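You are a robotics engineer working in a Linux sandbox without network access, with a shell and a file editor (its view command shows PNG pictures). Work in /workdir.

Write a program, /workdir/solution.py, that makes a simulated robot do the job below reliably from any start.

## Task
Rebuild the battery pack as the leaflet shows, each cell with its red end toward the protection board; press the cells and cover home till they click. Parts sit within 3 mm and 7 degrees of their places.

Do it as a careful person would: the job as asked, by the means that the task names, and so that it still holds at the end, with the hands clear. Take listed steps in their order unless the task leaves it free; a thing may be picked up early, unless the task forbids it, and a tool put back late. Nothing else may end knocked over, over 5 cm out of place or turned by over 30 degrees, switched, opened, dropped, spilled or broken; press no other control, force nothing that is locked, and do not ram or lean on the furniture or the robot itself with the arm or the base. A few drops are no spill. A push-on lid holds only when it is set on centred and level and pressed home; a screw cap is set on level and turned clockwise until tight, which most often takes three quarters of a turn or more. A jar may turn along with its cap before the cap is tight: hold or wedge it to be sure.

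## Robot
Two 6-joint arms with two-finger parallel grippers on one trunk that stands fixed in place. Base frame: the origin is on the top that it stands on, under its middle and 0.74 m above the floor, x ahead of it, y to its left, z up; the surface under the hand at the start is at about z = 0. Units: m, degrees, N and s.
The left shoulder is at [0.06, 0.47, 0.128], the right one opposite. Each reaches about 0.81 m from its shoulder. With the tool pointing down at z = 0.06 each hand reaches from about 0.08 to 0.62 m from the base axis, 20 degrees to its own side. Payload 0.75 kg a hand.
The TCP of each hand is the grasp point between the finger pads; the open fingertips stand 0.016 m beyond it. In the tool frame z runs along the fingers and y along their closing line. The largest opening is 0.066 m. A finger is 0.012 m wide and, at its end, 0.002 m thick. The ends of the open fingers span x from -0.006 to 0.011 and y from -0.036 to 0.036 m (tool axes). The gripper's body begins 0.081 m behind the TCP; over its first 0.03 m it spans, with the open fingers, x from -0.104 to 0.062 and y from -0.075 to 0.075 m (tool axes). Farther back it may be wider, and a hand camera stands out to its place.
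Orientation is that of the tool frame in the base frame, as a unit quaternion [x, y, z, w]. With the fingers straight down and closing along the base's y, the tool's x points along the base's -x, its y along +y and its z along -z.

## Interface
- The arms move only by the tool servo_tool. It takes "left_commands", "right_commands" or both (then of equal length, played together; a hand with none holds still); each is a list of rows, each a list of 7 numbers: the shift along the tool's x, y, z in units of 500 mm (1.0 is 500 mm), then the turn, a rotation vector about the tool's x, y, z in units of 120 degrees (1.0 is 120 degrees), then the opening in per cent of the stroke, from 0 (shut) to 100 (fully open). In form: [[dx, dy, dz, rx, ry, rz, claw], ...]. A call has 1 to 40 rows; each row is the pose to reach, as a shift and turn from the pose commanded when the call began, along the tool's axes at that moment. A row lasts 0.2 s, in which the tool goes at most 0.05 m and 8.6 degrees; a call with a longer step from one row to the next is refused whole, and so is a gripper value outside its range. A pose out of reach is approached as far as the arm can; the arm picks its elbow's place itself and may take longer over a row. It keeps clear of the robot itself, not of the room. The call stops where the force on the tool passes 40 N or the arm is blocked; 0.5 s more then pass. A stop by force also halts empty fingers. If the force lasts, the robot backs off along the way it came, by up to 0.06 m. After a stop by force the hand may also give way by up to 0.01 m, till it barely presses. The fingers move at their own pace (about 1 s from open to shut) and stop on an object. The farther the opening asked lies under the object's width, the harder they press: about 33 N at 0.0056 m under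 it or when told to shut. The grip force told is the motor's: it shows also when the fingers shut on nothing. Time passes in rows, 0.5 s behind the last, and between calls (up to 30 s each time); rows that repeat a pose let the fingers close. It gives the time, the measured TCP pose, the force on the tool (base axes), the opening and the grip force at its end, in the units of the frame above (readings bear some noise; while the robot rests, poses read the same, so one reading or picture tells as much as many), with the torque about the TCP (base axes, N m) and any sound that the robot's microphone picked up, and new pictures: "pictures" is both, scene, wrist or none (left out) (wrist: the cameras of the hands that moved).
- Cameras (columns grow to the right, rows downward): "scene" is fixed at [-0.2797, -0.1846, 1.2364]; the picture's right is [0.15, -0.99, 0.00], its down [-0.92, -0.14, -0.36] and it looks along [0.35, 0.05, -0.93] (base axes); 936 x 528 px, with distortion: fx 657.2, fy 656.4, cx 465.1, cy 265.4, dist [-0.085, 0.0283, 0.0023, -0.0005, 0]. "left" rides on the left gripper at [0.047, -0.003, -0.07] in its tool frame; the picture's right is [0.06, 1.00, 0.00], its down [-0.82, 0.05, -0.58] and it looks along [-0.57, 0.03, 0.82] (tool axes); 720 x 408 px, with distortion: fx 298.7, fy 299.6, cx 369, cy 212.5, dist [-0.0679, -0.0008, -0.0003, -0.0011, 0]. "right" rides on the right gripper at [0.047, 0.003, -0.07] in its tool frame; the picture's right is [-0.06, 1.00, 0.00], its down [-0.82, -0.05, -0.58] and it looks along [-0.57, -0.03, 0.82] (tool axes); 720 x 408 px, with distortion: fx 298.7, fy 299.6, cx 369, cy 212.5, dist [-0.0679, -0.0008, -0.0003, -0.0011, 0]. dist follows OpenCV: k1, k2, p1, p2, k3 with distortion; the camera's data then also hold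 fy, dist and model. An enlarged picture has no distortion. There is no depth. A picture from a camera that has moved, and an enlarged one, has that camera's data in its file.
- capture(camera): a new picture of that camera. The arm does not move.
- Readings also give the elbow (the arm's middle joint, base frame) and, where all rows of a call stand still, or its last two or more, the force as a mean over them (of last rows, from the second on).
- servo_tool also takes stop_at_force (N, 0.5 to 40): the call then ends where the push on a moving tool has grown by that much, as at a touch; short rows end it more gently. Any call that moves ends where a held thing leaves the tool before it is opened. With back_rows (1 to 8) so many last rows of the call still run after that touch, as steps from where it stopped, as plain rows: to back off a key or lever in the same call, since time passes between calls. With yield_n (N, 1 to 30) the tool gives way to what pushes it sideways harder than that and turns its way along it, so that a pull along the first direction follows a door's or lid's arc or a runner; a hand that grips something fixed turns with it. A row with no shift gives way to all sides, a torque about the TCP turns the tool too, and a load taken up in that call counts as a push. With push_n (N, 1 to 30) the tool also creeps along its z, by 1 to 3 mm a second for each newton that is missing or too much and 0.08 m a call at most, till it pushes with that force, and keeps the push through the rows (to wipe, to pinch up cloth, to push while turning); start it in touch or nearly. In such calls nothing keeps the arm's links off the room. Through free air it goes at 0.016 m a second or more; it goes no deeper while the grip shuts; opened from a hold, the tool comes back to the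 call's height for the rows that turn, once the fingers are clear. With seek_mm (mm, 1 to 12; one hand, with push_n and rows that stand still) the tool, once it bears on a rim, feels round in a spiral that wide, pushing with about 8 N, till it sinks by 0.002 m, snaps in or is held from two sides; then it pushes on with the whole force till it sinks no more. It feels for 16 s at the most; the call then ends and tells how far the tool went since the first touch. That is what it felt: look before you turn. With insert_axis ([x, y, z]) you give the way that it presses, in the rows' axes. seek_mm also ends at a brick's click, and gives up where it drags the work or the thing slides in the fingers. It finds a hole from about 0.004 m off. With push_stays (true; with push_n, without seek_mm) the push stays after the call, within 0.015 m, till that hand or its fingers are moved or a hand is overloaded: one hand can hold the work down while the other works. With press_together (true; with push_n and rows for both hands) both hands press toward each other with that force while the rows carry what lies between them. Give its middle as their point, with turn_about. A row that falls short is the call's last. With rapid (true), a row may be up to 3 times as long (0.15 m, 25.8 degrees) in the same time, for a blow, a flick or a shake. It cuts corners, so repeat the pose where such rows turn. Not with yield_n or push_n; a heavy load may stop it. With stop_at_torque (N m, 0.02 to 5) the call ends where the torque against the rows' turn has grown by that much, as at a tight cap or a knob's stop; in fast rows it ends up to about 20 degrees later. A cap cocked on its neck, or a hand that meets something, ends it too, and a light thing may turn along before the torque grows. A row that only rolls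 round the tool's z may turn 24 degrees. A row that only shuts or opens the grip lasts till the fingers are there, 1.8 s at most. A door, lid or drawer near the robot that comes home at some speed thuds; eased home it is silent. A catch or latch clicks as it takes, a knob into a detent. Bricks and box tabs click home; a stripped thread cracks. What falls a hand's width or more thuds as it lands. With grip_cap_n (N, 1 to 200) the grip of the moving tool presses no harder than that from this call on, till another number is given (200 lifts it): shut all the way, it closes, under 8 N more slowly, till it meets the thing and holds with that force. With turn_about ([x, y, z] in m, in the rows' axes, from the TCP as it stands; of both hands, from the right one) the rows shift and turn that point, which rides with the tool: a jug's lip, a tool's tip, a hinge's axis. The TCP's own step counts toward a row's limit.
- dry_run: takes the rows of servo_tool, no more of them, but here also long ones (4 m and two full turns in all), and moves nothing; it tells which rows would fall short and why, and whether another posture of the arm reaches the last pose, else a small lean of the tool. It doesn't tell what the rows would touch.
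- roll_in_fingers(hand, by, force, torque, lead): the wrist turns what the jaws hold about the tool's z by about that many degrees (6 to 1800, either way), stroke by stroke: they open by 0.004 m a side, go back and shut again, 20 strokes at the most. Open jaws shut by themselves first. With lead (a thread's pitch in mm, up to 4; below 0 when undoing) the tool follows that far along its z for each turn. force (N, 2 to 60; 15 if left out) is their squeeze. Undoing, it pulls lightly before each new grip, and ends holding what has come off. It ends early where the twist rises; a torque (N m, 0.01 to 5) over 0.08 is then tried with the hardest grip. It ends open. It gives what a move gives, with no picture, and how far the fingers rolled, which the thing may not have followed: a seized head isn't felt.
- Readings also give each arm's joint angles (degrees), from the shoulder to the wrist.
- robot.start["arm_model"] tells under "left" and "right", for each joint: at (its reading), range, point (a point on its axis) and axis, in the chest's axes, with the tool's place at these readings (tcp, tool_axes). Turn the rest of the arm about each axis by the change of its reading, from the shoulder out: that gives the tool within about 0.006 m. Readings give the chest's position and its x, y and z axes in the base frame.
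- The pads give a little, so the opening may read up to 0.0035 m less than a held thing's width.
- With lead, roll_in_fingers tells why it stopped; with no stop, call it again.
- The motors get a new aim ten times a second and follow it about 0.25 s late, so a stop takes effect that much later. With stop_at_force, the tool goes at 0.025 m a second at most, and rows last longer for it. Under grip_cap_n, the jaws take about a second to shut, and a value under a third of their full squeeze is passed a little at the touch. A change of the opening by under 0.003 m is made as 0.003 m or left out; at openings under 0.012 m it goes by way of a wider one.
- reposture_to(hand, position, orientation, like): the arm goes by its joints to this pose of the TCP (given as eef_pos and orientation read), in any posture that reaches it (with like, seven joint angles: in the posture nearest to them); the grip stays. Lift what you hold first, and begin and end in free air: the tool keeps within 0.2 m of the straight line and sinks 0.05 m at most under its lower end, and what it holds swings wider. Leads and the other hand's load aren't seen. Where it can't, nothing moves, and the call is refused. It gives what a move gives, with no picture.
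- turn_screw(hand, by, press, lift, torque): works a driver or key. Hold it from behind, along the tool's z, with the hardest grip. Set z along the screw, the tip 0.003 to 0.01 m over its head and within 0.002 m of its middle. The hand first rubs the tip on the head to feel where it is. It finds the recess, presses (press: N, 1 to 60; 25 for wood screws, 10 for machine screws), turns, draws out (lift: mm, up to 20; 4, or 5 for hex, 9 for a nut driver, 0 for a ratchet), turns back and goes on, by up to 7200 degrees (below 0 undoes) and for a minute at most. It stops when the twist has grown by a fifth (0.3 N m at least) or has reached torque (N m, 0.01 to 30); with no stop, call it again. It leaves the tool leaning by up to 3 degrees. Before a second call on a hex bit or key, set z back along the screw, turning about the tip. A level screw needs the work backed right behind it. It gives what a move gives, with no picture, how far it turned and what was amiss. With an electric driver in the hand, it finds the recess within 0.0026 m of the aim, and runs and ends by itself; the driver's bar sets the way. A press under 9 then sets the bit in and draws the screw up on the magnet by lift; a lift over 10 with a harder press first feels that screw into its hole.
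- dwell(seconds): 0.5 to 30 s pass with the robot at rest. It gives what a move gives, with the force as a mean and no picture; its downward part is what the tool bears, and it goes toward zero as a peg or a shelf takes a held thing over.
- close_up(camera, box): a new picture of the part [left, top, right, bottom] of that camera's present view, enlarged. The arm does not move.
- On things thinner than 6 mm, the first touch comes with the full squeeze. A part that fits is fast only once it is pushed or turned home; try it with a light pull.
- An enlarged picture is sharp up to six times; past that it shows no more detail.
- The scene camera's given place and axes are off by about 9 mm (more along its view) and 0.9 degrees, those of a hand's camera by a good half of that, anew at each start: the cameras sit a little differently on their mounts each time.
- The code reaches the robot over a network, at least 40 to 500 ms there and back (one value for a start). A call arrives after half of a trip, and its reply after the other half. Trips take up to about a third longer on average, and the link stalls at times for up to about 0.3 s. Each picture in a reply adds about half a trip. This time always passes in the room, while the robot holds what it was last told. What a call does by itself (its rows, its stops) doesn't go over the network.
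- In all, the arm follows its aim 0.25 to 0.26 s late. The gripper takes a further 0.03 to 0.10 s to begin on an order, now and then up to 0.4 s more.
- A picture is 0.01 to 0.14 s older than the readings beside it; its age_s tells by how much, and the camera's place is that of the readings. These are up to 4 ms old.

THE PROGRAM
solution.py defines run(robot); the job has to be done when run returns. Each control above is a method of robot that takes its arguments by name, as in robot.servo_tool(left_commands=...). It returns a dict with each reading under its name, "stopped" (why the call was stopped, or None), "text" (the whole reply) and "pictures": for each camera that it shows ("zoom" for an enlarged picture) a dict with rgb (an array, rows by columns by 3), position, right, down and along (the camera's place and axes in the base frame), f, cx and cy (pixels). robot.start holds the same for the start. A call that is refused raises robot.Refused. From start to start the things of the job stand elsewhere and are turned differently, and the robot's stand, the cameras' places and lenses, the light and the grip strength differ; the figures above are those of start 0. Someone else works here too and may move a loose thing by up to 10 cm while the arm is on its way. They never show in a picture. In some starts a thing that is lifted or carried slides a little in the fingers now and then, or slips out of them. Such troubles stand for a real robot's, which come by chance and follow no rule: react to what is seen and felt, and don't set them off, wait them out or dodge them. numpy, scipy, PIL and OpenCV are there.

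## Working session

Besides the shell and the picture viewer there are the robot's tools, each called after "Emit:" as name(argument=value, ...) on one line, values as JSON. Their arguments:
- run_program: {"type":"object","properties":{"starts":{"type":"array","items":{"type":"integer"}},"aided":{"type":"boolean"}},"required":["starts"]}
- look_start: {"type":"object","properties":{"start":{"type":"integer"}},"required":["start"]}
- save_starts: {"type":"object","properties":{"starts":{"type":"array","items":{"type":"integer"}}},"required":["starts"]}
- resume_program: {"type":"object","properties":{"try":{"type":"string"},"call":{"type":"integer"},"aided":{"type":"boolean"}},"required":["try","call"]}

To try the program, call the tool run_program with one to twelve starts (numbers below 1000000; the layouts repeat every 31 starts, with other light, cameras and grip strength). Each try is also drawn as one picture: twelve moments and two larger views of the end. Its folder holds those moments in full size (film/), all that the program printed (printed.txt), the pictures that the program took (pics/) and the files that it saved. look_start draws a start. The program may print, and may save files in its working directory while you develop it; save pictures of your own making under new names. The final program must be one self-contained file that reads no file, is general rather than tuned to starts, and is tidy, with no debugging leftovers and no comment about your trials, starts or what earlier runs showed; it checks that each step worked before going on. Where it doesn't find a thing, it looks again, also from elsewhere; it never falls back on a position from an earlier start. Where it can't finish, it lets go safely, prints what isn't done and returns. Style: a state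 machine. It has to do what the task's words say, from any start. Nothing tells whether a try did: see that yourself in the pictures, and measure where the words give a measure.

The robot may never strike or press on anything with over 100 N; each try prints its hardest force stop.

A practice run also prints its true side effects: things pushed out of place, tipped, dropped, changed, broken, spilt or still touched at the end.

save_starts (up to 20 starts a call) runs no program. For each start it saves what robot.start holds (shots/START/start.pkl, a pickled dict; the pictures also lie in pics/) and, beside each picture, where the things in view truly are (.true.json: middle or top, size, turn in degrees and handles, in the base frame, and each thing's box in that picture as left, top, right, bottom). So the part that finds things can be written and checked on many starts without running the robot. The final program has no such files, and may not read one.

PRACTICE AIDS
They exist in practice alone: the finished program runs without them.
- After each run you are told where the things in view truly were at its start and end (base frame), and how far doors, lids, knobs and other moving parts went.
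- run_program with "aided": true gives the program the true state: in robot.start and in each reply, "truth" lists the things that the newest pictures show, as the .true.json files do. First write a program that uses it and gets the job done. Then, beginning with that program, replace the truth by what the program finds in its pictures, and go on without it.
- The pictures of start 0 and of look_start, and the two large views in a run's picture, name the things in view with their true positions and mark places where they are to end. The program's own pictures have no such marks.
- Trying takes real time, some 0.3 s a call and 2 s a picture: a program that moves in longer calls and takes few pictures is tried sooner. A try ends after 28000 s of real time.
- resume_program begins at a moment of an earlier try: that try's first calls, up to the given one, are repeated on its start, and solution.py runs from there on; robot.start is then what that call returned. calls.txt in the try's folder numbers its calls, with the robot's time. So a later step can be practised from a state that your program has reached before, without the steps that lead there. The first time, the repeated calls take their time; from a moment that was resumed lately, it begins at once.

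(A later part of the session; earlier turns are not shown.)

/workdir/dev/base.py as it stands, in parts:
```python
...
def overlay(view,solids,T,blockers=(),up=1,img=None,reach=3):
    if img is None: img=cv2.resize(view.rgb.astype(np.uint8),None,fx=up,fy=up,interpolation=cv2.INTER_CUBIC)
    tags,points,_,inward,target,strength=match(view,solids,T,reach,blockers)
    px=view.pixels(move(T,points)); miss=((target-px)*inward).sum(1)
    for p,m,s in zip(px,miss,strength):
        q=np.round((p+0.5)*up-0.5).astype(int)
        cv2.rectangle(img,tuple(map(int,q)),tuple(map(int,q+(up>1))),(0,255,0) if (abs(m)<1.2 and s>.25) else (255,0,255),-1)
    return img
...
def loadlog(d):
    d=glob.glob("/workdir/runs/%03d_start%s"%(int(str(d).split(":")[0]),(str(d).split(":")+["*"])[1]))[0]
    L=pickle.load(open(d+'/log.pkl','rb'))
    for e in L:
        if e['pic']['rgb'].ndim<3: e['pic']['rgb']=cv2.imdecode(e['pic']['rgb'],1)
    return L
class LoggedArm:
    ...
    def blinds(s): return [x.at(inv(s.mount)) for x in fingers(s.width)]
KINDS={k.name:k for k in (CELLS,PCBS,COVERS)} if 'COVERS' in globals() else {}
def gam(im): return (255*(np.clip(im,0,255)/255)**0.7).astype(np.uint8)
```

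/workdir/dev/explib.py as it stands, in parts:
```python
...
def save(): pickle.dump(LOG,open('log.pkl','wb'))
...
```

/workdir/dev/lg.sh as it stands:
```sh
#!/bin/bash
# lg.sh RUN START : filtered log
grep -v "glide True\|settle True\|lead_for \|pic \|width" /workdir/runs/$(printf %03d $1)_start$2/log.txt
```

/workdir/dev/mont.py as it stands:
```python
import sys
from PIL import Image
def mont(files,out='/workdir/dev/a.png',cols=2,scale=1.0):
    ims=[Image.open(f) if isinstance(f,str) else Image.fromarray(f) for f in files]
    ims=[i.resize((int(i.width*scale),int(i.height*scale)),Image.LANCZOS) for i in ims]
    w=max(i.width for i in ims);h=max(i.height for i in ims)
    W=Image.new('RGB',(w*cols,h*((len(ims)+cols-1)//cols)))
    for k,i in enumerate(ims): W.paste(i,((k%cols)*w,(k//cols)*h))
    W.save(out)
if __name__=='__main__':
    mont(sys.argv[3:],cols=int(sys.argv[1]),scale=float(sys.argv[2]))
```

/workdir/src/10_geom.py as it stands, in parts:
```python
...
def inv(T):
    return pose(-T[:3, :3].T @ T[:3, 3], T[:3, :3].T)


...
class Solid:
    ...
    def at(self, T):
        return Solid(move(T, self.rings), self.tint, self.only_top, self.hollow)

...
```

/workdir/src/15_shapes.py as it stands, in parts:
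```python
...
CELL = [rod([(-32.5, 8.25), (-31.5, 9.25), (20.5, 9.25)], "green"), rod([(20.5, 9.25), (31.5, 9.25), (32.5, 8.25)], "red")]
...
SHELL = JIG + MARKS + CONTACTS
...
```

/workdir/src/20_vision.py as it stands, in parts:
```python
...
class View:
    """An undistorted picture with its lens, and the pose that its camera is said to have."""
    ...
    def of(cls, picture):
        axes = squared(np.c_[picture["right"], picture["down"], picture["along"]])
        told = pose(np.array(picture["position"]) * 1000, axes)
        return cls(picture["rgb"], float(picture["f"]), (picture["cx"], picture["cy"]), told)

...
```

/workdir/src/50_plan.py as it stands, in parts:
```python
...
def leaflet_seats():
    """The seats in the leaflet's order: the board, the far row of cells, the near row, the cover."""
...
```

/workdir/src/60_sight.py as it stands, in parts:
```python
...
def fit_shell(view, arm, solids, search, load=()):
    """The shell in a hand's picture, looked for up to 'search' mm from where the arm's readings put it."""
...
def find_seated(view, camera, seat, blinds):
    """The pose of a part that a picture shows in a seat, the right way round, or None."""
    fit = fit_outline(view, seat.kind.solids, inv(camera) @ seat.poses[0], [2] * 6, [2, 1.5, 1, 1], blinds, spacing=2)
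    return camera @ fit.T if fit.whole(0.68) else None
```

View /workdir/runs/029_start420005/film.png

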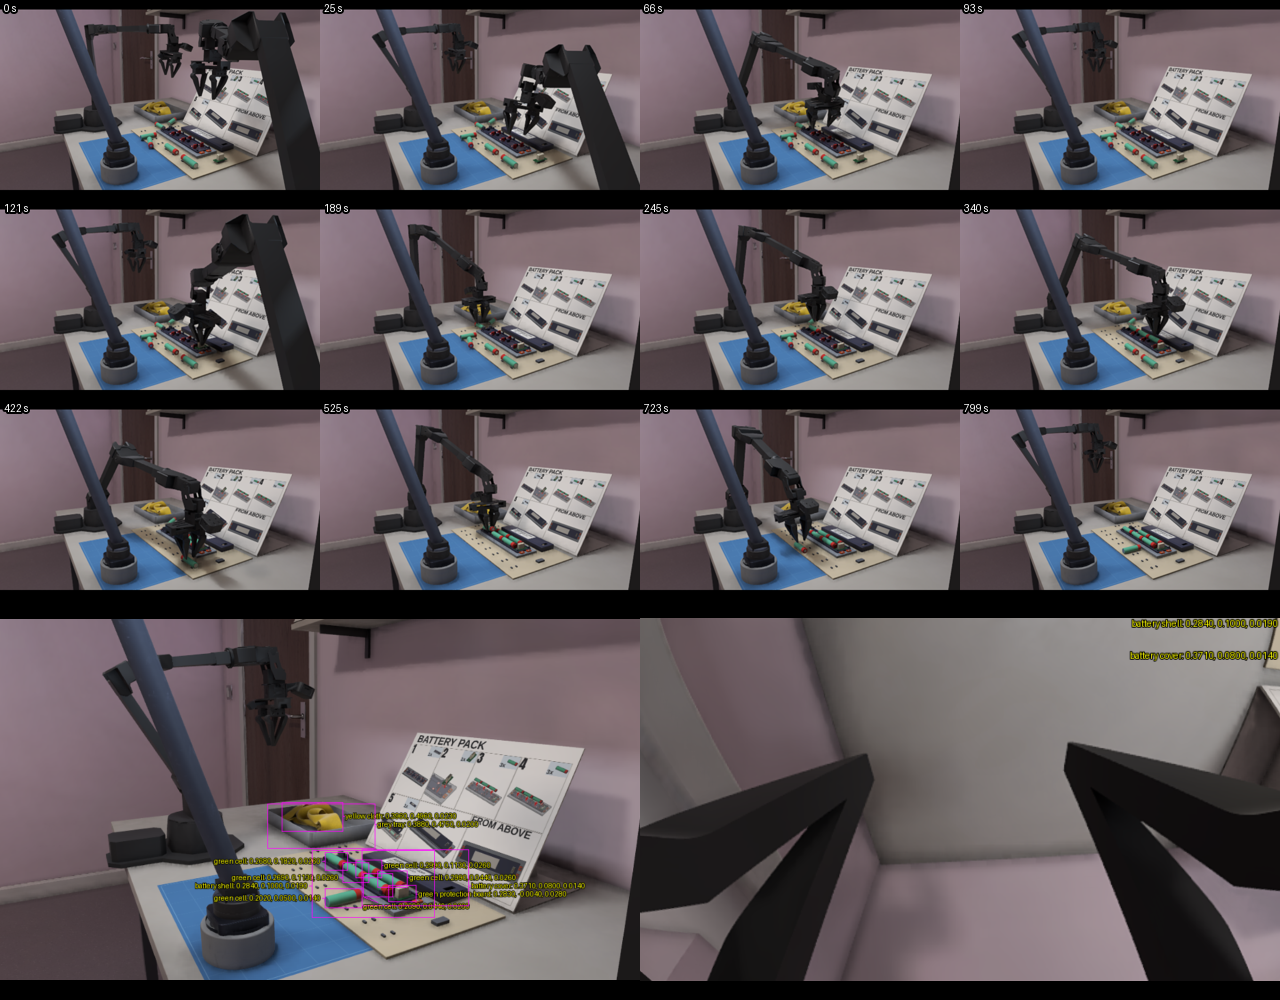

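```bash
cd /workdir/dev; sed -n '/> press call 111/,/> choose call 120/p;/> press call 144/,/> choose call 152/p;/> lay call 165/,/> choose call 187/p;/> press call 213/,/> choose call 222/p;/> inspect/,/> survey/p' ../runs/029_start420005/log.txt | cut -c1-200; cat show.py base.py
```

```text
> press call 111
      settle True [-0.1 -0.2 -0.5] 0.23
      glide True (-78.9 18.0 39.5|t0) [2.4 2.8 2.1] [-1.7  0.4  4.8]
      lead_for [-0.   0.6  0.4 -0.6 -0.   0. ] 9 (-78.9 18.0 39.5|t0) [-1.7  0.4  4.8]
      lead_for [-0.   0.9  0.6 -1.  -0.1  0. ] 15 (-78.6 18.0 38.1|t1) [-1.2 -2.   6.7]
   ! call 117 left None ['heard: snap'] [-1.1 -3.5  7.4]
      lead_for [-0.   1.3  0.9 -1.4 -0.1  0. ] 21 (-78.7 15.8 34.8|t0) [-1.1 -3.5  7.4]
      glide True (-81.3 18.3 57.2|t0) [-1.6  2.5  3.3] [ 0.9 -1.5 -3.7]
> choose call 120
> press call 144
      settle True [ 0.2 -0.2  1.1] 0.25
      glide True (-10.2 17.1 41.4|t1) [2.1 2.  3.6] [0.9 0.  2.7]
      lead_for [-0.   0.6  0.4 -0.7 -0.   0. ] 9 (-10.2 17.1 41.4|t1) [0.9 0.  2.7]
      lead_for [-0.   1.   0.7 -1.1 -0.1  0. ] 15 (-10.7 15.6 38.6|t1) [-1.2  0.4  6.6]
   ! call 149 left None ['heard: snap'] [ 0.9 -2.   9.5]
      lead_for [-0.   1.5  0.9 -1.4 -0.1  0. ] 21 (-10.7 15.1 33.6|t1) [ 0.9 -2.   9.5]
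      glide True (-10.7 14.6 57.7|t1) [1.7 0.2 3.5] [ 1.3 -0.7 -2.6]
> choose call 152
> lay call 165
      glide True (56.6 15.8 39.9|t9) [2.8 1.5 1.8] [ 1.6 -0.5  1.4]
      settle True [ 0.2 -0.5  0.6] 0.45
      glide True (54.2 14.9 31.0|t9) [0.4 0.5 2.3] [ 0.7 -0.2  0.8]
      settle True [ 0.1 -0.3  1.1] 0.39
      glide True (58.1 15.5 20.4|t1) [-0.6  1.   2.1] [ 2.3 -3.5  3.1]
      grip True 25.00 25.00 (58.0 15.4 20.6|t1)
      glide True (58.0 15.2 44.0|t0) [-0.  -0.2 -6.6] [ 0.6 -0.3 -3.2]
> press call 174
      settle True [0.5 0.  0.1] 0.41
      glide True (57.7 14.9 39.8|t1) [1.4 0.6 2.6] [ 0.8 -1.7  1.6]
      lead_for [-0.   0.7  0.4 -0.7 -0.   0. ] 9 (57.7 14.9 39.8|t1) [ 0.8 -1.7  1.6]
      lead_for [-0.   1.2  0.7 -1.2 -0.1  0. ] 15 (56.0 14.9 35.3|t1) [ 2.4 -3.9  6.4]
   ! call 184 left None ['heard: snap'] [-1.  -1.  13.7]
      lead_for [-0.   1.7  1.  -1.6 -0.1  0. ] 21 (55.7 15.0 33.3|t1) [-1.  -1.  13.7]
      glide True (54.2 14.1 54.3|t1) [-0.9 -0.6  0.6] [ 0.1  0.9 -3.6]
> choose call 187
> press call 213
      settle True [-0.1  0.1  1.3] 0.37
      glide True (57.8 -13.5 40.8|t1) [1.7 1.4 2.7] [-0.2 -1.3  4.8]
      lead_for [-0.   0.7  0.4 -0.9  0.   0. ] 9 (57.8 -13.5 40.8|t1) [-0.2 -1.3  4.8]
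      lead_for [-0.   1.2  0.7 -1.3 -0.   0. ] 15 (57.7 -14.6 37.1|t1) [-2.  -1.   6.3]
   ! call 219 left None ['heard: snap'] [-2.6 -2.5 13. ]
      lead_for [-0.   1.6  1.  -1.9 -0.   0. ] 21 (57.4 -14.8 33.6|t1) [-2.6 -2.5 13. ]
   ! call 221 left stopped in row 3 (left hand): the held thing left the tool; the commanded pose is now the measured one ['stopped in row 3 (left hand): the held thing left the tool; the commanded po
      glide True (54.3 -14.9 52.2|t1) [-1.1 -0.  -3.5] [ 0.4 -0.9 -3.1]
> choose call 222
> inspect call 299
   pic 32 left f228
   fit_shell [-0.3 -0.4 -0.   0.3  0.1 -0.1] 0.89/771(e0.75/154)
   find_seated True protection board (103.8 -0.1 18.4|y-89.8 p0.1 r-0.2) 0.72/158(e0.67/61)
   find_seated False cell 1 of the far row (55.6 14.8 29.4|y-0.2 p0.1 r0.2) 0.91/163(e0.62/32)
   pic 33 left f228
   fit_shell [ 0.3 -0.4 -0.2  0.2  0.2 -0.2] 0.90/879(e0.71/179)
   find_seated False cell 1 of the far row (55.1 15.2 28.1|y-0.2 p-0.2 r0.2) 0.72/147(e0.45/44)
   pic 34 left f506
   fit_shell [ 0.3  0.2  0.1 -0.2  0.2 -0.1] 0.87/1096(e0.70/266)
   find_seated False cell 1 of the far row (54.6 15.1 28.9|y0.0 p-0.1 r0.1) 0.88/318(e0.70/96)
   refine_part (54.5 15.1 29.0|y-0.0 p0.1 r-0.0) 0.88/214(e0.69/64)
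   pic 35 left f228
   fit_shell [ 0.6  0.1  0.3 -0.2  0.1 -0.1] 0.87/781(e0.68/197)
   find_seated False cell 2 of the far row (-13.6 15.1 27.4|y-0.4 p0.1 r-0.2) 0.74/145(e0.44/43)
   pic 36 left f504
   fit_shell [ 0.2  0.1  0.5 -0.7  0.2 -0. ] 0.86/838(e0.66/140)
   find_seated True cell 2 of the far row (-13.6 14.9 27.4|y-0.3 p0.1 r-0.3) 0.82/314(e0.50/94)
   pic 37 left f228
   fit_shell [ 0.5  0.5  0.4 -0.2  0.  -0.1] 0.85/710(e0.67/238)
   find_seated True cell 3 of the far row (-82.4 15.3 26.8|y-0.3 p-0.2 r-0.1) 0.76/142(e0.52/42)
   find_seated True cell 1 of the near row (56.2 -15.0 25.8|y-0.2 p0.2 r-0.0) 0.75/80(e0.67/39)
   find_seated True cell 2 of the near row (-12.9 -15.2 25.8|y-0.1 p0.1 r-0.0) 0.69/103(e0.51/41)
   find_seated True cell 3 of the near row (-82.3 -15.0 26.7|y0.0 p-0.1 r0.1) 0.83/145(e0.70/44)
> survey call 318
from base import *
L=loadlog(sys.argv[1])
if len(sys.argv)==2: print([(i,e['name']) for i,e in enumerate(L)]); sys.exit()
mont([(255*(L[int(a)]['pic']['rgb']/255)**0.7).astype(np.uint8) for a in sys.argv[2:]])
import glob,pickle,sys,time,json,os
def load(upto='99'):
    src=''.join(open(f).read() for f in sorted(glob.glob('/workdir/src/*.py')) if os.path.basename(f)[:2]<=upto)
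    g={}; exec(compile(src,'solution','exec'),g); return g
globals().update({k:v for k,v in load(os.environ.get('UPTO','99')).items() if k!='__builtins__'})
np.set_printoptions(precision=2,suppress=True,linewidth=170)
from PIL import Image
sys.path.insert(0,'/workdir/dev')
from mont import mont
def overlay(view,solids,T,blockers=(),up=1,img=None,reach=3):
    if img is None: img=cv2.resize(view.rgb.astype(np.uint8),None,fx=up,fy=up,interpolation=cv2.INTER_CUBIC)
    tags,points,_,inward,target,strength=match(view,solids,T,reach,blockers)
    px=view.pixels(move(T,points)); miss=((target-px)*inward).sum(1)
    for p,m,s in zip(px,miss,strength):
        q=np.round((p+0.5)*up-0.5).astype(int)
        cv2.rectangle(img,tuple(map(int,q)),tuple(map(int,q+(up>1))),(0,255,0) if (abs(m)<1.2 and s>.25) else (255,0,255),-1)
    return img
def undist(p):
    K=np.array([[p['f'],0,p['cx']],[0,p.get('fy',p['f']),p['cy']],[0,0,1]]); K2=K.copy(); K2[1,1]=p['f']
    q=dict(p); q['rgb']=cv2.undistort(np.ascontiguousarray(p['rgb']),K,np.array(p['dist']),None,K2); return View.of(q)
def loadlog(d):
    d=glob.glob("/workdir/runs/%03d_start%s"%(int(str(d).split(":")[0]),(str(d).split(":")+["*"])[1]))[0]
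    L=pickle.load(open(d+'/log.pkl','rb'))
    for e in L:
        if e['pic']['rgb'].ndim<3: e['pic']['rgb']=cv2.imdecode(e['pic']['rgb'],1)
    return L
class LoggedArm:
    def __init__(s,e): s.e=e; s.mount=e['mount']; s.width=e['w']
    def camera(s): return s.e['tool']@s.mount
    def tool(s): return s.e['tool']
    def blinds(s): return [x.at(inv(s.mount)) for x in fingers(s.width)]
KINDS={k.name:k for k in (CELLS,PCBS,COVERS)} if 'COVERS' in globals() else {}
def gam(im): return (255*(np.clip(im,0,255)/255)**0.7).astype(np.uint8)
```

```bash
cd /workdir/runs; grep -h "find_seated" 02[5-9]_*/log.txt | grep "cell" | sed 's/[(|]/ /g' | awk '{z=$11; if (z>20 && z<40) print $2, int(z*2)/2}' | sort | uniq -c
```

```text
      5 False 25.5
     26 False 26
      4 False 27
      1 False 28
      3 False 28.5
      2 False 29
      1 False 30
      1 False 33
      1 True 25
     16 True 25.5
     59 True 26
     49 True 26.5
     29 True 27
      7 True 27.5
      6 True 28
```

```bash
cd /workdir/dev; cat > t52.py <<'E'
from base import *
L=loadlog('29:420005'); seats=leaflet_seats()
ims=[]
for i in (34,):
    e=L[i]; v=View.of(e['pic']); a=LoggedArm(e)
    pack=SHELL+[s.at(T) for n,T in e['placed'] for s in KINDS[n].solids]
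    f=fit_shell(v,a,pack,0); cam=inv(f.T)
    s=seats[1]; T=find_seated(v,cam,s,a.blinds()); print(T[:3,3], cam[:3,3])
    ims.append(gam(overlay(v,CELL,inv(cam)@T,a.blinds(),up=2))); ims.append(gam(overlay(v,CELL,inv(cam)@s.poses[0],a.blinds(),up=2)))
Image.fromarray(np.vstack([i[150:650] for i in ims])).save('a.png')
E
python t52.py
```

```text
[54.61 15.04 28.88] [  5.77  10.66 181.06]
```

View /workdir/dev/a.png

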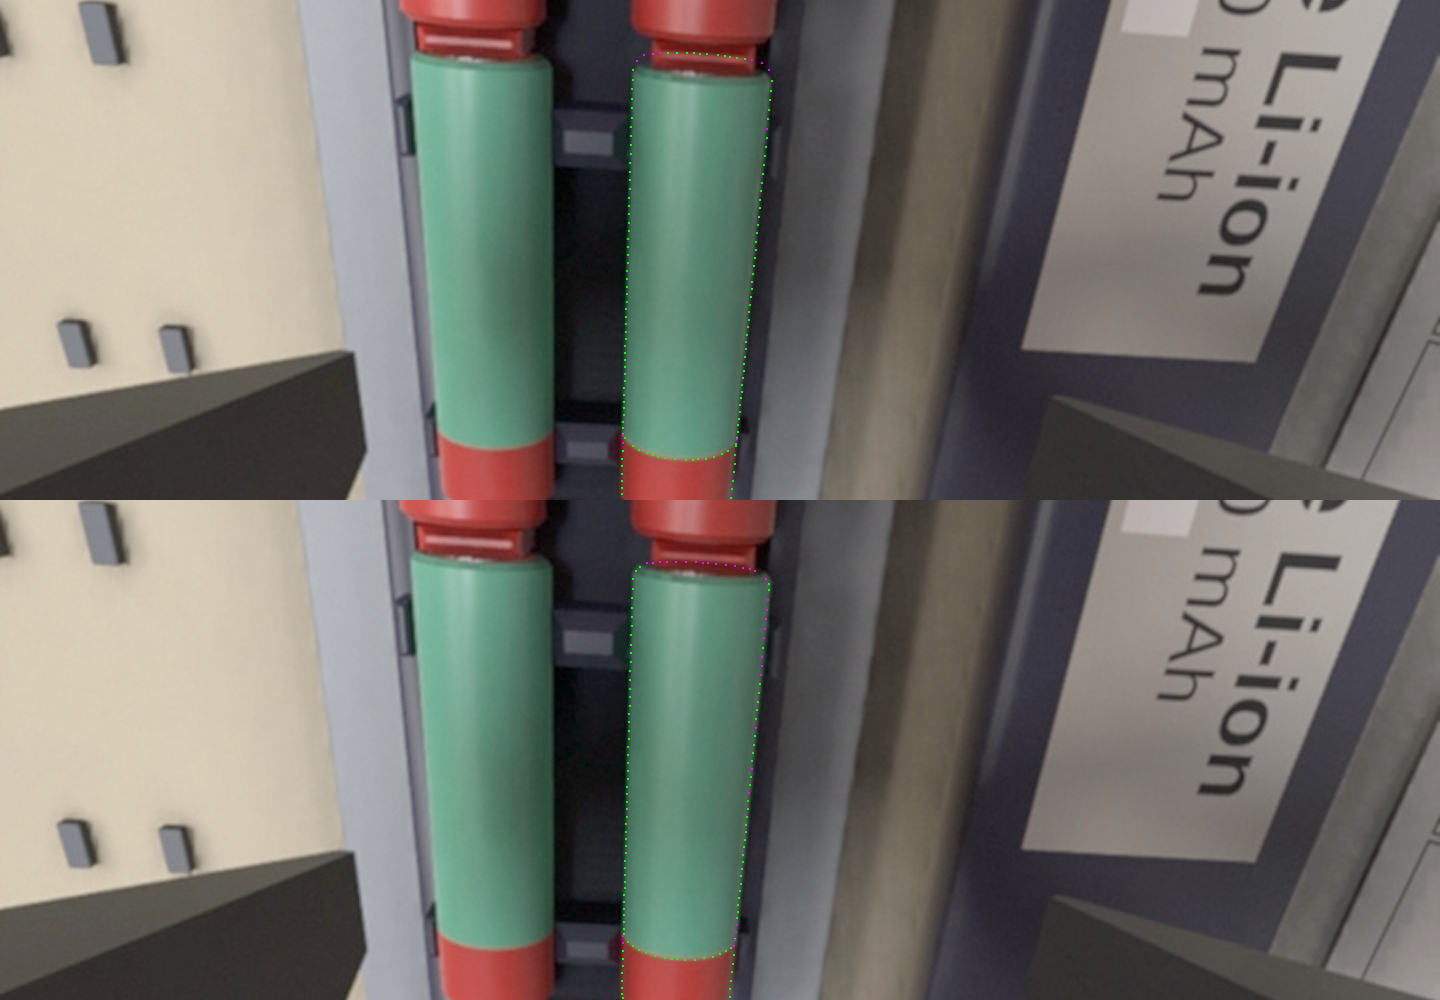

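```bash
cd /workdir/dev; for s in 420006 420009 420011; do echo "== $s"; grep -v "glide True\|settle True\|lead_for \|pic " ../runs/029_start$s/log.txt | grep -B9 -A12 "> recover" | cut -c1-250; done
```

```text
== 420006
   refine_part (94.6 -101.0 14.1|y-91.2 p0.0 r0.1) 0.97/262(e1.00/75)
   plan left 3.10 (94.5 -103.0 7.4|t16)
> grasp call 225
      settle False [ 0.4 -0.6 -1.4] 0.11
      grip True 0 17.00 (94.4 -104.2 7.3|t16)
   ! call 232 left stopped in row 6 (left hand): the held thing left the tool; the commanded pose is now the measured one ['stopped in row 6 (left hand): the held thing left the tool; the commanded pose is now the measured one'] [-0.1 -0.8  0.9]
      glide False (93.1 -106.0 40.3|t16) [ -1.4  -1.8 -12. ] [-0.1 -0.8  0.9]
   width 0.00 held (1.9 -0.0 8.6|y-0.3 p16.1 r0.0)
> carry call 232
> recover call 232
      grip True 25.00 25.00 (93.3 -105.5 40.0|t16)
> survey call 234
   find_shell (-0.2 0.5 -1.2|y-0.0 p0.2 r0.3) 0.80/1199(e0.82/410) 0.37/1195(e0.03/405) 0.20/1196(e0.28/406)
   loose ce(90.3 -104.7 14.1|y-89.7 p-0.0 r-0.0) ce(61.9 -144.9 9.1|y70.1 p0.0 r0.0) co(106.2 85.8 4.2|y0.1 p-0.4 r-0.3)
> search call 237
   loose ce(90.3 -104.7 14.1|y-89.7 p-0.0 r-0.0) ce(61.9 -144.9 9.1|y70.1 p0.0 r0.0) co(106.2 85.8 4.2|y0.1 p-0.4 r-0.3)
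> choose call 237
   plan cell 2 of the near row left 3.88 (90.3 -104.7 14.1|y-89.7 p-0.0 r-0.0) (89.7 -98.4 8.4|t17) try 2 twist 0
> approach call 237
   refine_part (92.2 -102.2 14.1|y-90.1 p-0.1 r0.0) 0.99/247(e1.00/71)
   plan left 3.44 (92.2 -104.1 7.4|t16)
> grasp call 241
== 420009
   refine_part (-172.8 72.8 14.1|y87.8 p1.4 r-0.0) 0.94/246(e0.89/76)
   plan left 0.82 (-172.8 72.9 7.1|t1)
> grasp call 99
      settle False [ 0.8 -0.5  2.2] 0.18
      grip True 0 17.00 (-172.3 72.4 9.6|t1)
   ! call 107 left stopped in row 6 (left hand): the held thing left the tool; the commanded pose is now the measured one ['stopped in row 6 (left hand): the held thing left the tool; the commanded pose is now the measured one'] [0.  0.3 1.1]
      glide False (-174.5 71.0 44.2|t1) [ -2.2  -1.4 -10.4] [0.  0.3 1.1]
   width 0.00 held (2.5 0.0 11.5|y-180.0 p-0.1 r0.0)
> carry call 107
> recover call 107
      grip True 25.00 25.20 (-174.5 71.0 44.2|t1)
> survey call 109
   find_shell (0.1 0.4 -0.9|y-0.1 p0.3 r-0.0) 0.85/927(e0.86/342) 0.43/935(e0.05/346) 0.37/937(e0.09/350)
   loose ce(149.9 -81.7 14.1|y-180.0 p-0.0 r0.0) ce(-180.8 71.2 14.1|y88.2 p-0.0 r0.0) ce(-170.1 -56.5 14.1|y26.4 p-0.1 r0.0) ce(0.9 -166.5 9.1|y-128.5 p-0.1 r0.0) ce(-149.9 -81.5 14.1|y-0.5 p-0.0 r-0.0) co(20.1 89.2 4.6|y0.1 p0.0 r-0.0)
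> search call 111
   loose ce(149.9 -81.7 14.1|y-180.0 p-0.0 r0.0) ce(-180.8 71.2 14.1|y88.2 p-0.0 r0.0) ce(-170.1 -56.5 14.1|y26.4 p-0.1 r0.0) ce(0.9 -166.5 9.1|y-128.5 p-0.1 r0.0) ce(-149.9 -81.5 14.1|y-0.5 p-0.0 r-0.0) co(20.1 89.2 4.6|y0.1 p0.0 r-0.0)
> choose call 111
   plan cell 2 of the far row left 0.69 (-180.8 71.2 14.1|y88.2 p-0.0 r0.0) (-180.8 71.2 7.1|t0) try 2 twist 0
> approach call 111
   refine_part (-180.6 71.5 14.1|y88.0 p1.1 r-0.0) 0.89/237(e0.78/77)
   plan left 0.80 (-180.5 71.6 7.1|t1)
> grasp call 114
--
   plan left 0.10 (19.4 88.3 11.0|t0)
> grasp call 291
      settle False [-0.9 -0.5  0.7] 0.35
      settle False [ 1.2 -0.1 -0.6] 0.53
      grip True 0 56.40 (20.6 88.7 10.4|t0)
   ! call 301 left stopped in row 7 (left hand): the held thing left the tool; the commanded pose is now the measured one ['stopped in row 7 (left hand): the held thing left the tool; the commanded pose is now the measured one'] [-0.4  0.2  0.4]
      glide False (22.0 89.2 57.8|t1) [1.4 0.5 2.5] [-0.4  0.2  0.4]
   width 0.00 held (1.8 0.0 21.4|y0.5 p-0.2 r-0.2)
> carry call 301
> recover call 301
      grip True 65.00 65.30 (22.0 89.1 57.7|t1)
> survey call 303
   find_shell (0.2 0.5 -1.0|y-0.1 p0.3 r0.0) 0.84/1094(e0.80/362) 0.48/1095(e0.24/361) 0.42/1100(e0.06/361)
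   loose co(18.2 89.2 4.6|y0.4 p0.0 r-0.0)
> search call 306
   loose co(18.2 89.2 4.6|y0.4 p0.0 r-0.0)
> choose call 306
   plan cover left 0.02 (18.2 89.2 4.6|y0.4 p0.0 r-0.0) (18.2 89.2 10.6|t0) try 2 twist 0
> take_aim call 306
   fit_shell [ 0.1  0.2  0.1  0.1 -0.1 -0.2] 0.91/1026(e0.74/157)
> approach call 310
   refine_part (17.5 88.5 5.0|y0.4 p0.2 r0.3) 0.91/728(e1.00/99)
== 420011
> approach call 194
   refine_part (-175.0 97.0 14.1|y-77.4 p1.8 r-0.0) 0.88/277(e0.77/87)
   plan left 1.15 (-174.7 95.8 7.2|t10)
> grasp call 197
      grip True 0 16.80 (-174.2 94.8 7.1|t10)
   ! call 203 left stopped in row 7 (left hand): the held thing left the tool; the commanded pose is now the measured one ['stopped in row 7 (left hand): the held thing left the tool; the commanded pose is now the measured one'] [ 1.1 -0.6  0. ]
      glide False (-175.2 93.3 49.2|t10) [-1.  -1.5 -2.9] [ 1.1 -0.6  0. ]
   width 0.00 held (4.0 -0.0 8.7|y-179.9 p7.9 r0.0)
> carry call 203
> recover call 203
      grip True 25.00 24.80 (-175.9 92.6 49.2|t10)
> survey call 205
   find_shell (-0.5 -0.1 0.4|y0.1 p-0.1 r0.2) 0.72/793(e0.59/302) 0.41/804(e0.12/309) 0.19/803(e0.22/297)
   loose ce(-90.1 -133.3 9.0|y-151.8 p-0.1 r0.0) co(19.8 88.2 4.7|y0.5 p-0.5 r-0.3)
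> search call 208
   loose ce(-90.1 -133.3 9.0|y-151.8 p-0.1 r0.0) co(19.8 88.2 4.7|y0.5 p-0.5 r-0.3) ce(45.0 -196.9 6.5|y131.0 p-0.8 r0.0) ce(-194.3 91.9 12.0|y-78.3 p-1.1 r-0.0)
> choose call 239
   plan cell 3 of the near row left 1.46 (-194.3 91.9 12.0|y-78.3 p-1.1 r-0.0) (-195.8 99.0 6.2|t7) try 2 twist 0
> approach call 239
   refine_part (-190.4 91.9 14.1|y-77.6 p0.8 r-0.0) 0.92/241(e0.85/80)
   plan left 1.43 (-190.2 90.8 7.2|t9)
> grasp call 245
--
   refine_part (44.8 -195.9 9.1|y131.4 p0.6 r0.1) 1.00/259(e1.00/73)
   plan right 6.00 (43.9 -197.4 5.5|t25)
> grasp call 308
      settle False [0.5 0.4 1.5] 0.27
      settle False [0.8 1.8 0.8] 0.53
      grip True 0 16.80 (44.8 -199.4 6.6|t25)
   width 16.80 held (0.9 -0.0 12.5|y179.9 p-8.3 r-0.0)
> carry call 315
   ! call 318 right stopped in row 7 (right hand): the held thing left the tool; the commanded pose is now the measured one ['stopped in row 7 (right hand): the held thing left the tool; the commanded pose is now the measured one'] [-1.  -2.5 -1.2]
> recover call 318
      grip True 25.00 24.80 (50.4 -45.0 49.6|t4)
> survey call 320
   find_shell (-0.7 -0.3 0.7|y0.1 p-0.1 r0.2) 0.71/858(e0.58/317) 0.39/871(e0.09/325) 0.35/822(e0.11/316)
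   loose ce(56.7 -75.2 14.0|y49.5 p0.0 r0.0) co(19.8 88.2 4.7|y0.5 p-0.5 r-0.3)
> search call 323
   loose ce(56.7 -75.2 14.0|y49.5 p0.0 r0.0) co(19.8 88.2 4.7|y0.5 p-0.5 r-0.3)
> choose call 323
   plan cell 1 of the near row right 0.69 (56.7 -75.2 14.0|y49.5 p0.0 r0.0) (56.7 -75.2 7.0|t0) try 2 twist 0
> approach call 323
   refine_part (57.6 -75.1 14.1|y49.6 p2.1 r0.0) 0.80/237(e0.73/75)
   plan right 0.89 (57.8 -74.9 7.1|t2)
> grasp call 327
```

```bash
cd /workdir/dev; ./lg.sh 29 420010 | sed -n '/> choose/,$p' | head -32 | cut -c1-220; grep -h "find_seated" ../runs/02[5-9]_*/log.txt | grep "board" | sed 's/[(|]/ /g' | awk '{z=$7; print $2, int(z*2)/2}' | sort | uniq -c; grep -B14 "> back_off" ../runs/029_start42000[56]/log.txt | cut -c1-200 | head -60
```

```text
> choose call 41
   plan protection board right 0.02 (219.1 -81.8 5.0|y-121.8 p0.0 r-0.0) (219.1 -81.8 14.0|t0) try 1 twist 0
> approach call 41
   refine_part (219.2 -81.5 6.3|y-122.4 p0.5 r7.4) 0.87/359(e0.69/120)
   plan right 0.91 (218.3 -80.8 15.3|t7)
> grasp call 47
   ! call 51 right None [] [ 0.4 -3.4 30.2]
      grip True 24.80 25.10 (214.9 -77.1 24.3|t7)
> choose call 53
   plan protection board right 0.27 (219.2 -81.5 6.3|y-122.4 p0.5 r7.4) (218.3 -80.8 15.3|t7) try 2 twist 0
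> approach call 53
   refine_part (220.3 -80.5 4.3|y-121.5 p7.3 r-13.4) 0.66/296(e0.53/115) 0.54/333(e0.34/107) 0.52/329(e0.34/111) 0.61/290(e0.38/115) 0.51/342(e0.34/108) 0.88/294(e0.80/118)
   refine_part (219.6 -81.1 5.6|y-121.8 p8.2 r-13.2) 1.00/345(e1.00/119)
   plan right 1.08 (222.0 -81.1 14.3|t14)
> grasp call 60
      grip True 0 7.90 (222.4 -82.6 14.6|t14)
> carry call 71
   refine_held (3.4 -0.1 24.5|y-0.9 p-1.9 r-0.8) 0.90/146(e0.82/68)
   fit_shell [-0.6  0.9  0.2 -0.1  0.2  0.1] 0.93/514(e0.91/250)
> lay call 74
      grip True 16.00 15.80 (103.5 1.2 28.2|t2)
> check call 84
   fit_shell [0.3 0.2 0.3 0.1 0.5 0. ] 0.91/770(e0.84/347)
   find_seated True protection board (104.1 0.5 17.0|y-90.3 p-0.2 r0.9) 0.99/521(e0.99/170)
> choose call 87
   plan cell 1 of the far row right 0.69 (150.2 -81.6 14.1|y180.0 p-0.0 r0.0) (150.2 -81.6 7.1|t0) try 1 twist 0
> approach call 87
   refine_part (148.7 -81.7 14.1|y180.0 p1.1 r0.0) 0.96/253(e0.99/76)
   plan right 0.81 (148.6 -81.7 7.1|t1)
> grasp call 91
      grip True 0 17.20 (148.6 -82.0 7.3|t1)
> carry call 95
      1 False 17.5
      3 False 18
      2 False 18.5
      4 True 17
     26 True 17.5
     17 True 18
      4 True 18.5
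      2 True 19
      3 True 19.5
../runs/029_start420005/log.txt-      glide True (187.6 9.6 60.3|t1) [ 2.  -0.7 -2.9] [ 1.  -0.7 -3.6]
../runs/029_start420005/log.txt-   width 8.00 held (3.2 0.0 24.2|y179.9 p0.3 r0.1)
../runs/029_start420005/log.txt-> carry call 55
../runs/029_start420005/log.txt-   pic 15 right f370
../runs/029_start420005/log.txt-   refine_held (3.1 0.0 23.7|y-179.3 p-2.2 r-0.3) 0.86/161(e0.75/88)
../runs/029_start420005/log.txt-   fit_shell [-0.3  0.1 -0.3 -0.   0.4  0.1] 0.74/585(e0.87/261)
../runs/029_start420005/log.txt-   fit_shell [-0.3  0.1 -0.4  0.   0.5  0.1] 0.75/471(e0.88/214)
../runs/029_start420005/log.txt-   fit_shell [-0.3  0.1 -0.4  0.   0.5  0.1] 0.75/471(e0.88/214)
../runs/029_start420005/log.txt-> lay call 58
../runs/029_start420005/log.txt-      glide True (103.1 -0.4 35.1|t2) [-1.  -0.1 -1.3] [ 5.2  8.5 -1.4]
../runs/029_start420005/log.txt-      settle False [ 0.2 -1.   0.1] 0.06
../runs/029_start420005/log.txt-      glide True (103.8 -0.5 36.1|t3) [-0.2 -0.2  2.7] [ 0.3 -0.2  1.8]
../runs/029_start420005/log.txt-      settle False [ 0.1  0.5 -1.8] 0.20
../runs/029_start420005/log.txt-      glide True (103.1 0.3 30.4|t3) [-0.9  0.5  8. ] [-1.  -2.5  9.9]
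../runs/029_start420005/log.txt:> back_off call 67
--
../runs/029_start420005/log.txt-      settle True [ 1.2 -0.3  0.5] 0.51
../runs/029_start420005/log.txt-      grip True 0 17.00 (-83.9 15.4 25.1|t19)
../runs/029_start420005/log.txt-   ! call 336 left None ['heard: pop'] [-1.4  0.5 -3.7]
../runs/029_start420005/log.txt-      glide True (-88.0 14.5 67.1|t20) [-4.1 -0.9 -3. ] [-1.4  0.5 -3.7]
../runs/029_start420005/log.txt-   width 17.00 held (2.6 -0.0 9.3|y-179.3 p8.1 r0.0)
../runs/029_start420005/log.txt-> carry call 336
../runs/029_start420005/log.txt-   pic 42 left f376
../runs/029_start420005/log.txt-   refine_held (1.3 0.0 14.6|y-179.1 p7.5 r0.0) 0.88/178(e0.93/83)
../runs/029_start420005/log.txt-   fit_shell [ 0.2 -0.  -0.   0.   0.3  0.1] 0.83/541(e0.67/150)
../runs/029_start420005/log.txt-> lay call 339
../runs/029_start420005/log.txt-      glide True (53.1 15.0 48.6|t3) [1. 0. 3.] [0.7 0.2 3.9]
../runs/029_start420005/log.txt-      settle True [ 0.1 -0.3  0.1] 0.20
../runs/029_start420005/log.txt-      glide True (53.0 15.7 41.8|t3) [0.9 0.8 5.7] [ 1.5 -0.8 14.7]
../runs/029_start420005/log.txt-      settle False [0.9 0.8 5.7] 0.32
../runs/029_start420005/log.txt:> back_off call 343
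../runs/029_start420005/log.txt-      glide True (49.8 15.1 52.8|t3) [ -3.1  -0.6 -14. ] [-0.7 -0.9 -4.2]
../runs/029_start420005/log.txt-> carry call 344
../runs/029_start420005/log.txt-   pic 43 left f387
../runs/029_start420005/log.txt-   refine_held (1.0 0.0 13.7|y-179.4 p-0.9 r-0.0) 0.88/191(e0.85/80)
../runs/029_start420005/log.txt-   fit_shell [ 0.3 -0.2 -0.   0.1  0.3  0. ] 0.86/530(e0.75/138)
../runs/029_start420005/log.txt-> lay call 347
../runs/029_start420005/log.txt-      glide True (59.9 17.0 48.3|t9) [2.5 2.3 4. ] [ 4.3 -7.8 -1.6]
../runs/029_start420005/log.txt-      settle False [-1.4  0.  -0.2] 0.38
../runs/029_start420005/log.txt-      glide True (56.6 14.6 41.2|t9) [-0.7 -0.1  6.4] [-0.1  4.5 14.1]
../runs/029_start420005/log.txt-      settle False [-0.7 -0.1  6.4] 0.35
../runs/029_start420005/log.txt:> back_off call 353
../runs/029_start420005/log.txt-      glide True (53.3 12.0 50.1|t8) [ -3.3  -2.6 -16.1] [ 0.1  0.9 -4.2]
../runs/029_start420005/log.txt-> carry call 354
../runs/029_start420005/log.txt-   pic 44 left f363
../runs/029_start420005/log.txt-   refine_held (1.1 0.0 13.1|y-179.3 p9.9 r0.0) 0.84/173(e0.72/83)
../runs/029_start420005/log.txt-   fit_shell [ 0.5  0.1  0.2 -0.2  0.3 -0.1] 0.82/442(e0.45/77)
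../runs/029_start420005/log.txt-   fit_shell [ 4.1  0.1  0.2 -0.2  0.3 -0.1] 0.75/353(e0.33/58)
../runs/029_start420005/log.txt-   fit_shell [ 4.1  0.1  0.2 -0.2  0.3 -0.1] 0.75/353(e0.33/58)
../runs/029_start420005/log.txt-> lay call 357
../runs/029_start420005/log.txt-      glide True (52.3 14.8 46.5|t0) [ 0.  -0.3  2.2] [-3.1  7.4  0. ]
../runs/029_start420005/log.txt-      settle False [ 0.1 -0.8 -2. ] 0.52
../runs/029_start420005/log.txt-      glide True (52.0 14.4 40.7|t0) [-0.3 -0.8  5.9] [-3.   5.  10.1]
../runs/029_start420005/log.txt-      settle False [ 0.4 -0.6  5.5] 0.42
../runs/029_start420005/log.txt:> back_off call 364
--
../runs/029_start420005/log.txt-      grip True 0 17.00 (50.6 -77.3 6.4|t1)
../runs/029_start420005/log.txt-      glide True (49.0 -77.4 49.3|t1) [-1.5 -0.1 -2.1] [-0.4  0.2 -3.7]
../runs/029_start420005/log.txt-   width 17.00 held (2.9 0.0 8.3|y-179.6 p-0.2 r0.0)
../runs/029_start420005/log.txt-> carry call 384
```

```bash
cd /workdir/dev; sed -n '/> approach call 41/,/> choose call 53/p' ../runs/029_start420010/log.txt | cut -c1-200; python show.py 29:420010; cat > t53.py <<'E'
from base import *
L=loadlog('29:420010')
idx=[i for i,e in enumerate(L) if e['name']=='approach'][:3]
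mont([gam(L[i]['pic']['rgb']) for i in idx])
E
python t53.py
```

```text
> approach call 41
   pic 13 right f646
   refine_part (219.2 -81.5 6.3|y-122.4 p0.5 r7.4) 0.87/359(e0.69/120)
   plan right 0.91 (218.3 -80.8 15.3|t7)
> grasp call 47
      glide True (219.6 -81.4 31.2|t8) [ 3.3 -2.2 -3.9] [-3.3 -4.3 -0.8]
      settle True [ 0.5 -0.3 -1.1] 0.87
   ! call 51 right None [] [ 0.4 -3.4 30.2]
      glide True (213.2 -77.2 23.8|t7) [-5.1  3.6  8.5] [ 0.4 -3.4 30.2]
      grip True 24.80 25.10 (214.9 -77.1 24.3|t7)
      glide True (216.2 -79.0 44.9|t7) [ 1.3 -1.9 -9.3] [ 0.2 -0.9 -3.5]
   width 25.10 held None
> choose call 53
[(0, 'begin'), (1, 'survey'), (2, 'survey'), (3, 'calibrate'), (4, 'calibrate'), (5, 'calibrate'), (6, 'calibrate'), (7, 'calibrate'), (8, 'calibrate'), (9, 'calibrate'), (10, 'calibrate'), (11, 'calibrate'), (12, 'calibrate'), (13, 'approach'), (14, 'approach'), (15, 'approach'), (16, 'carry'), (17, 'check'), (18, 'approach'), (19, 'carry'), (20, 'approach'), (21, 'carry'), (22, 'approach'), (23, 'carry'), (24, 'approach'), (25, 'carry'), (26, 'approach'), (27, 'carry'), (28, 'approach'), (29, 'carry'), (30, 'inspect'), (31, 'inspect'), (32, 'inspect'), (33, 'inspect'), (34, 'take_aim'), (35, 'approach'), (36, 'carry')]
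```

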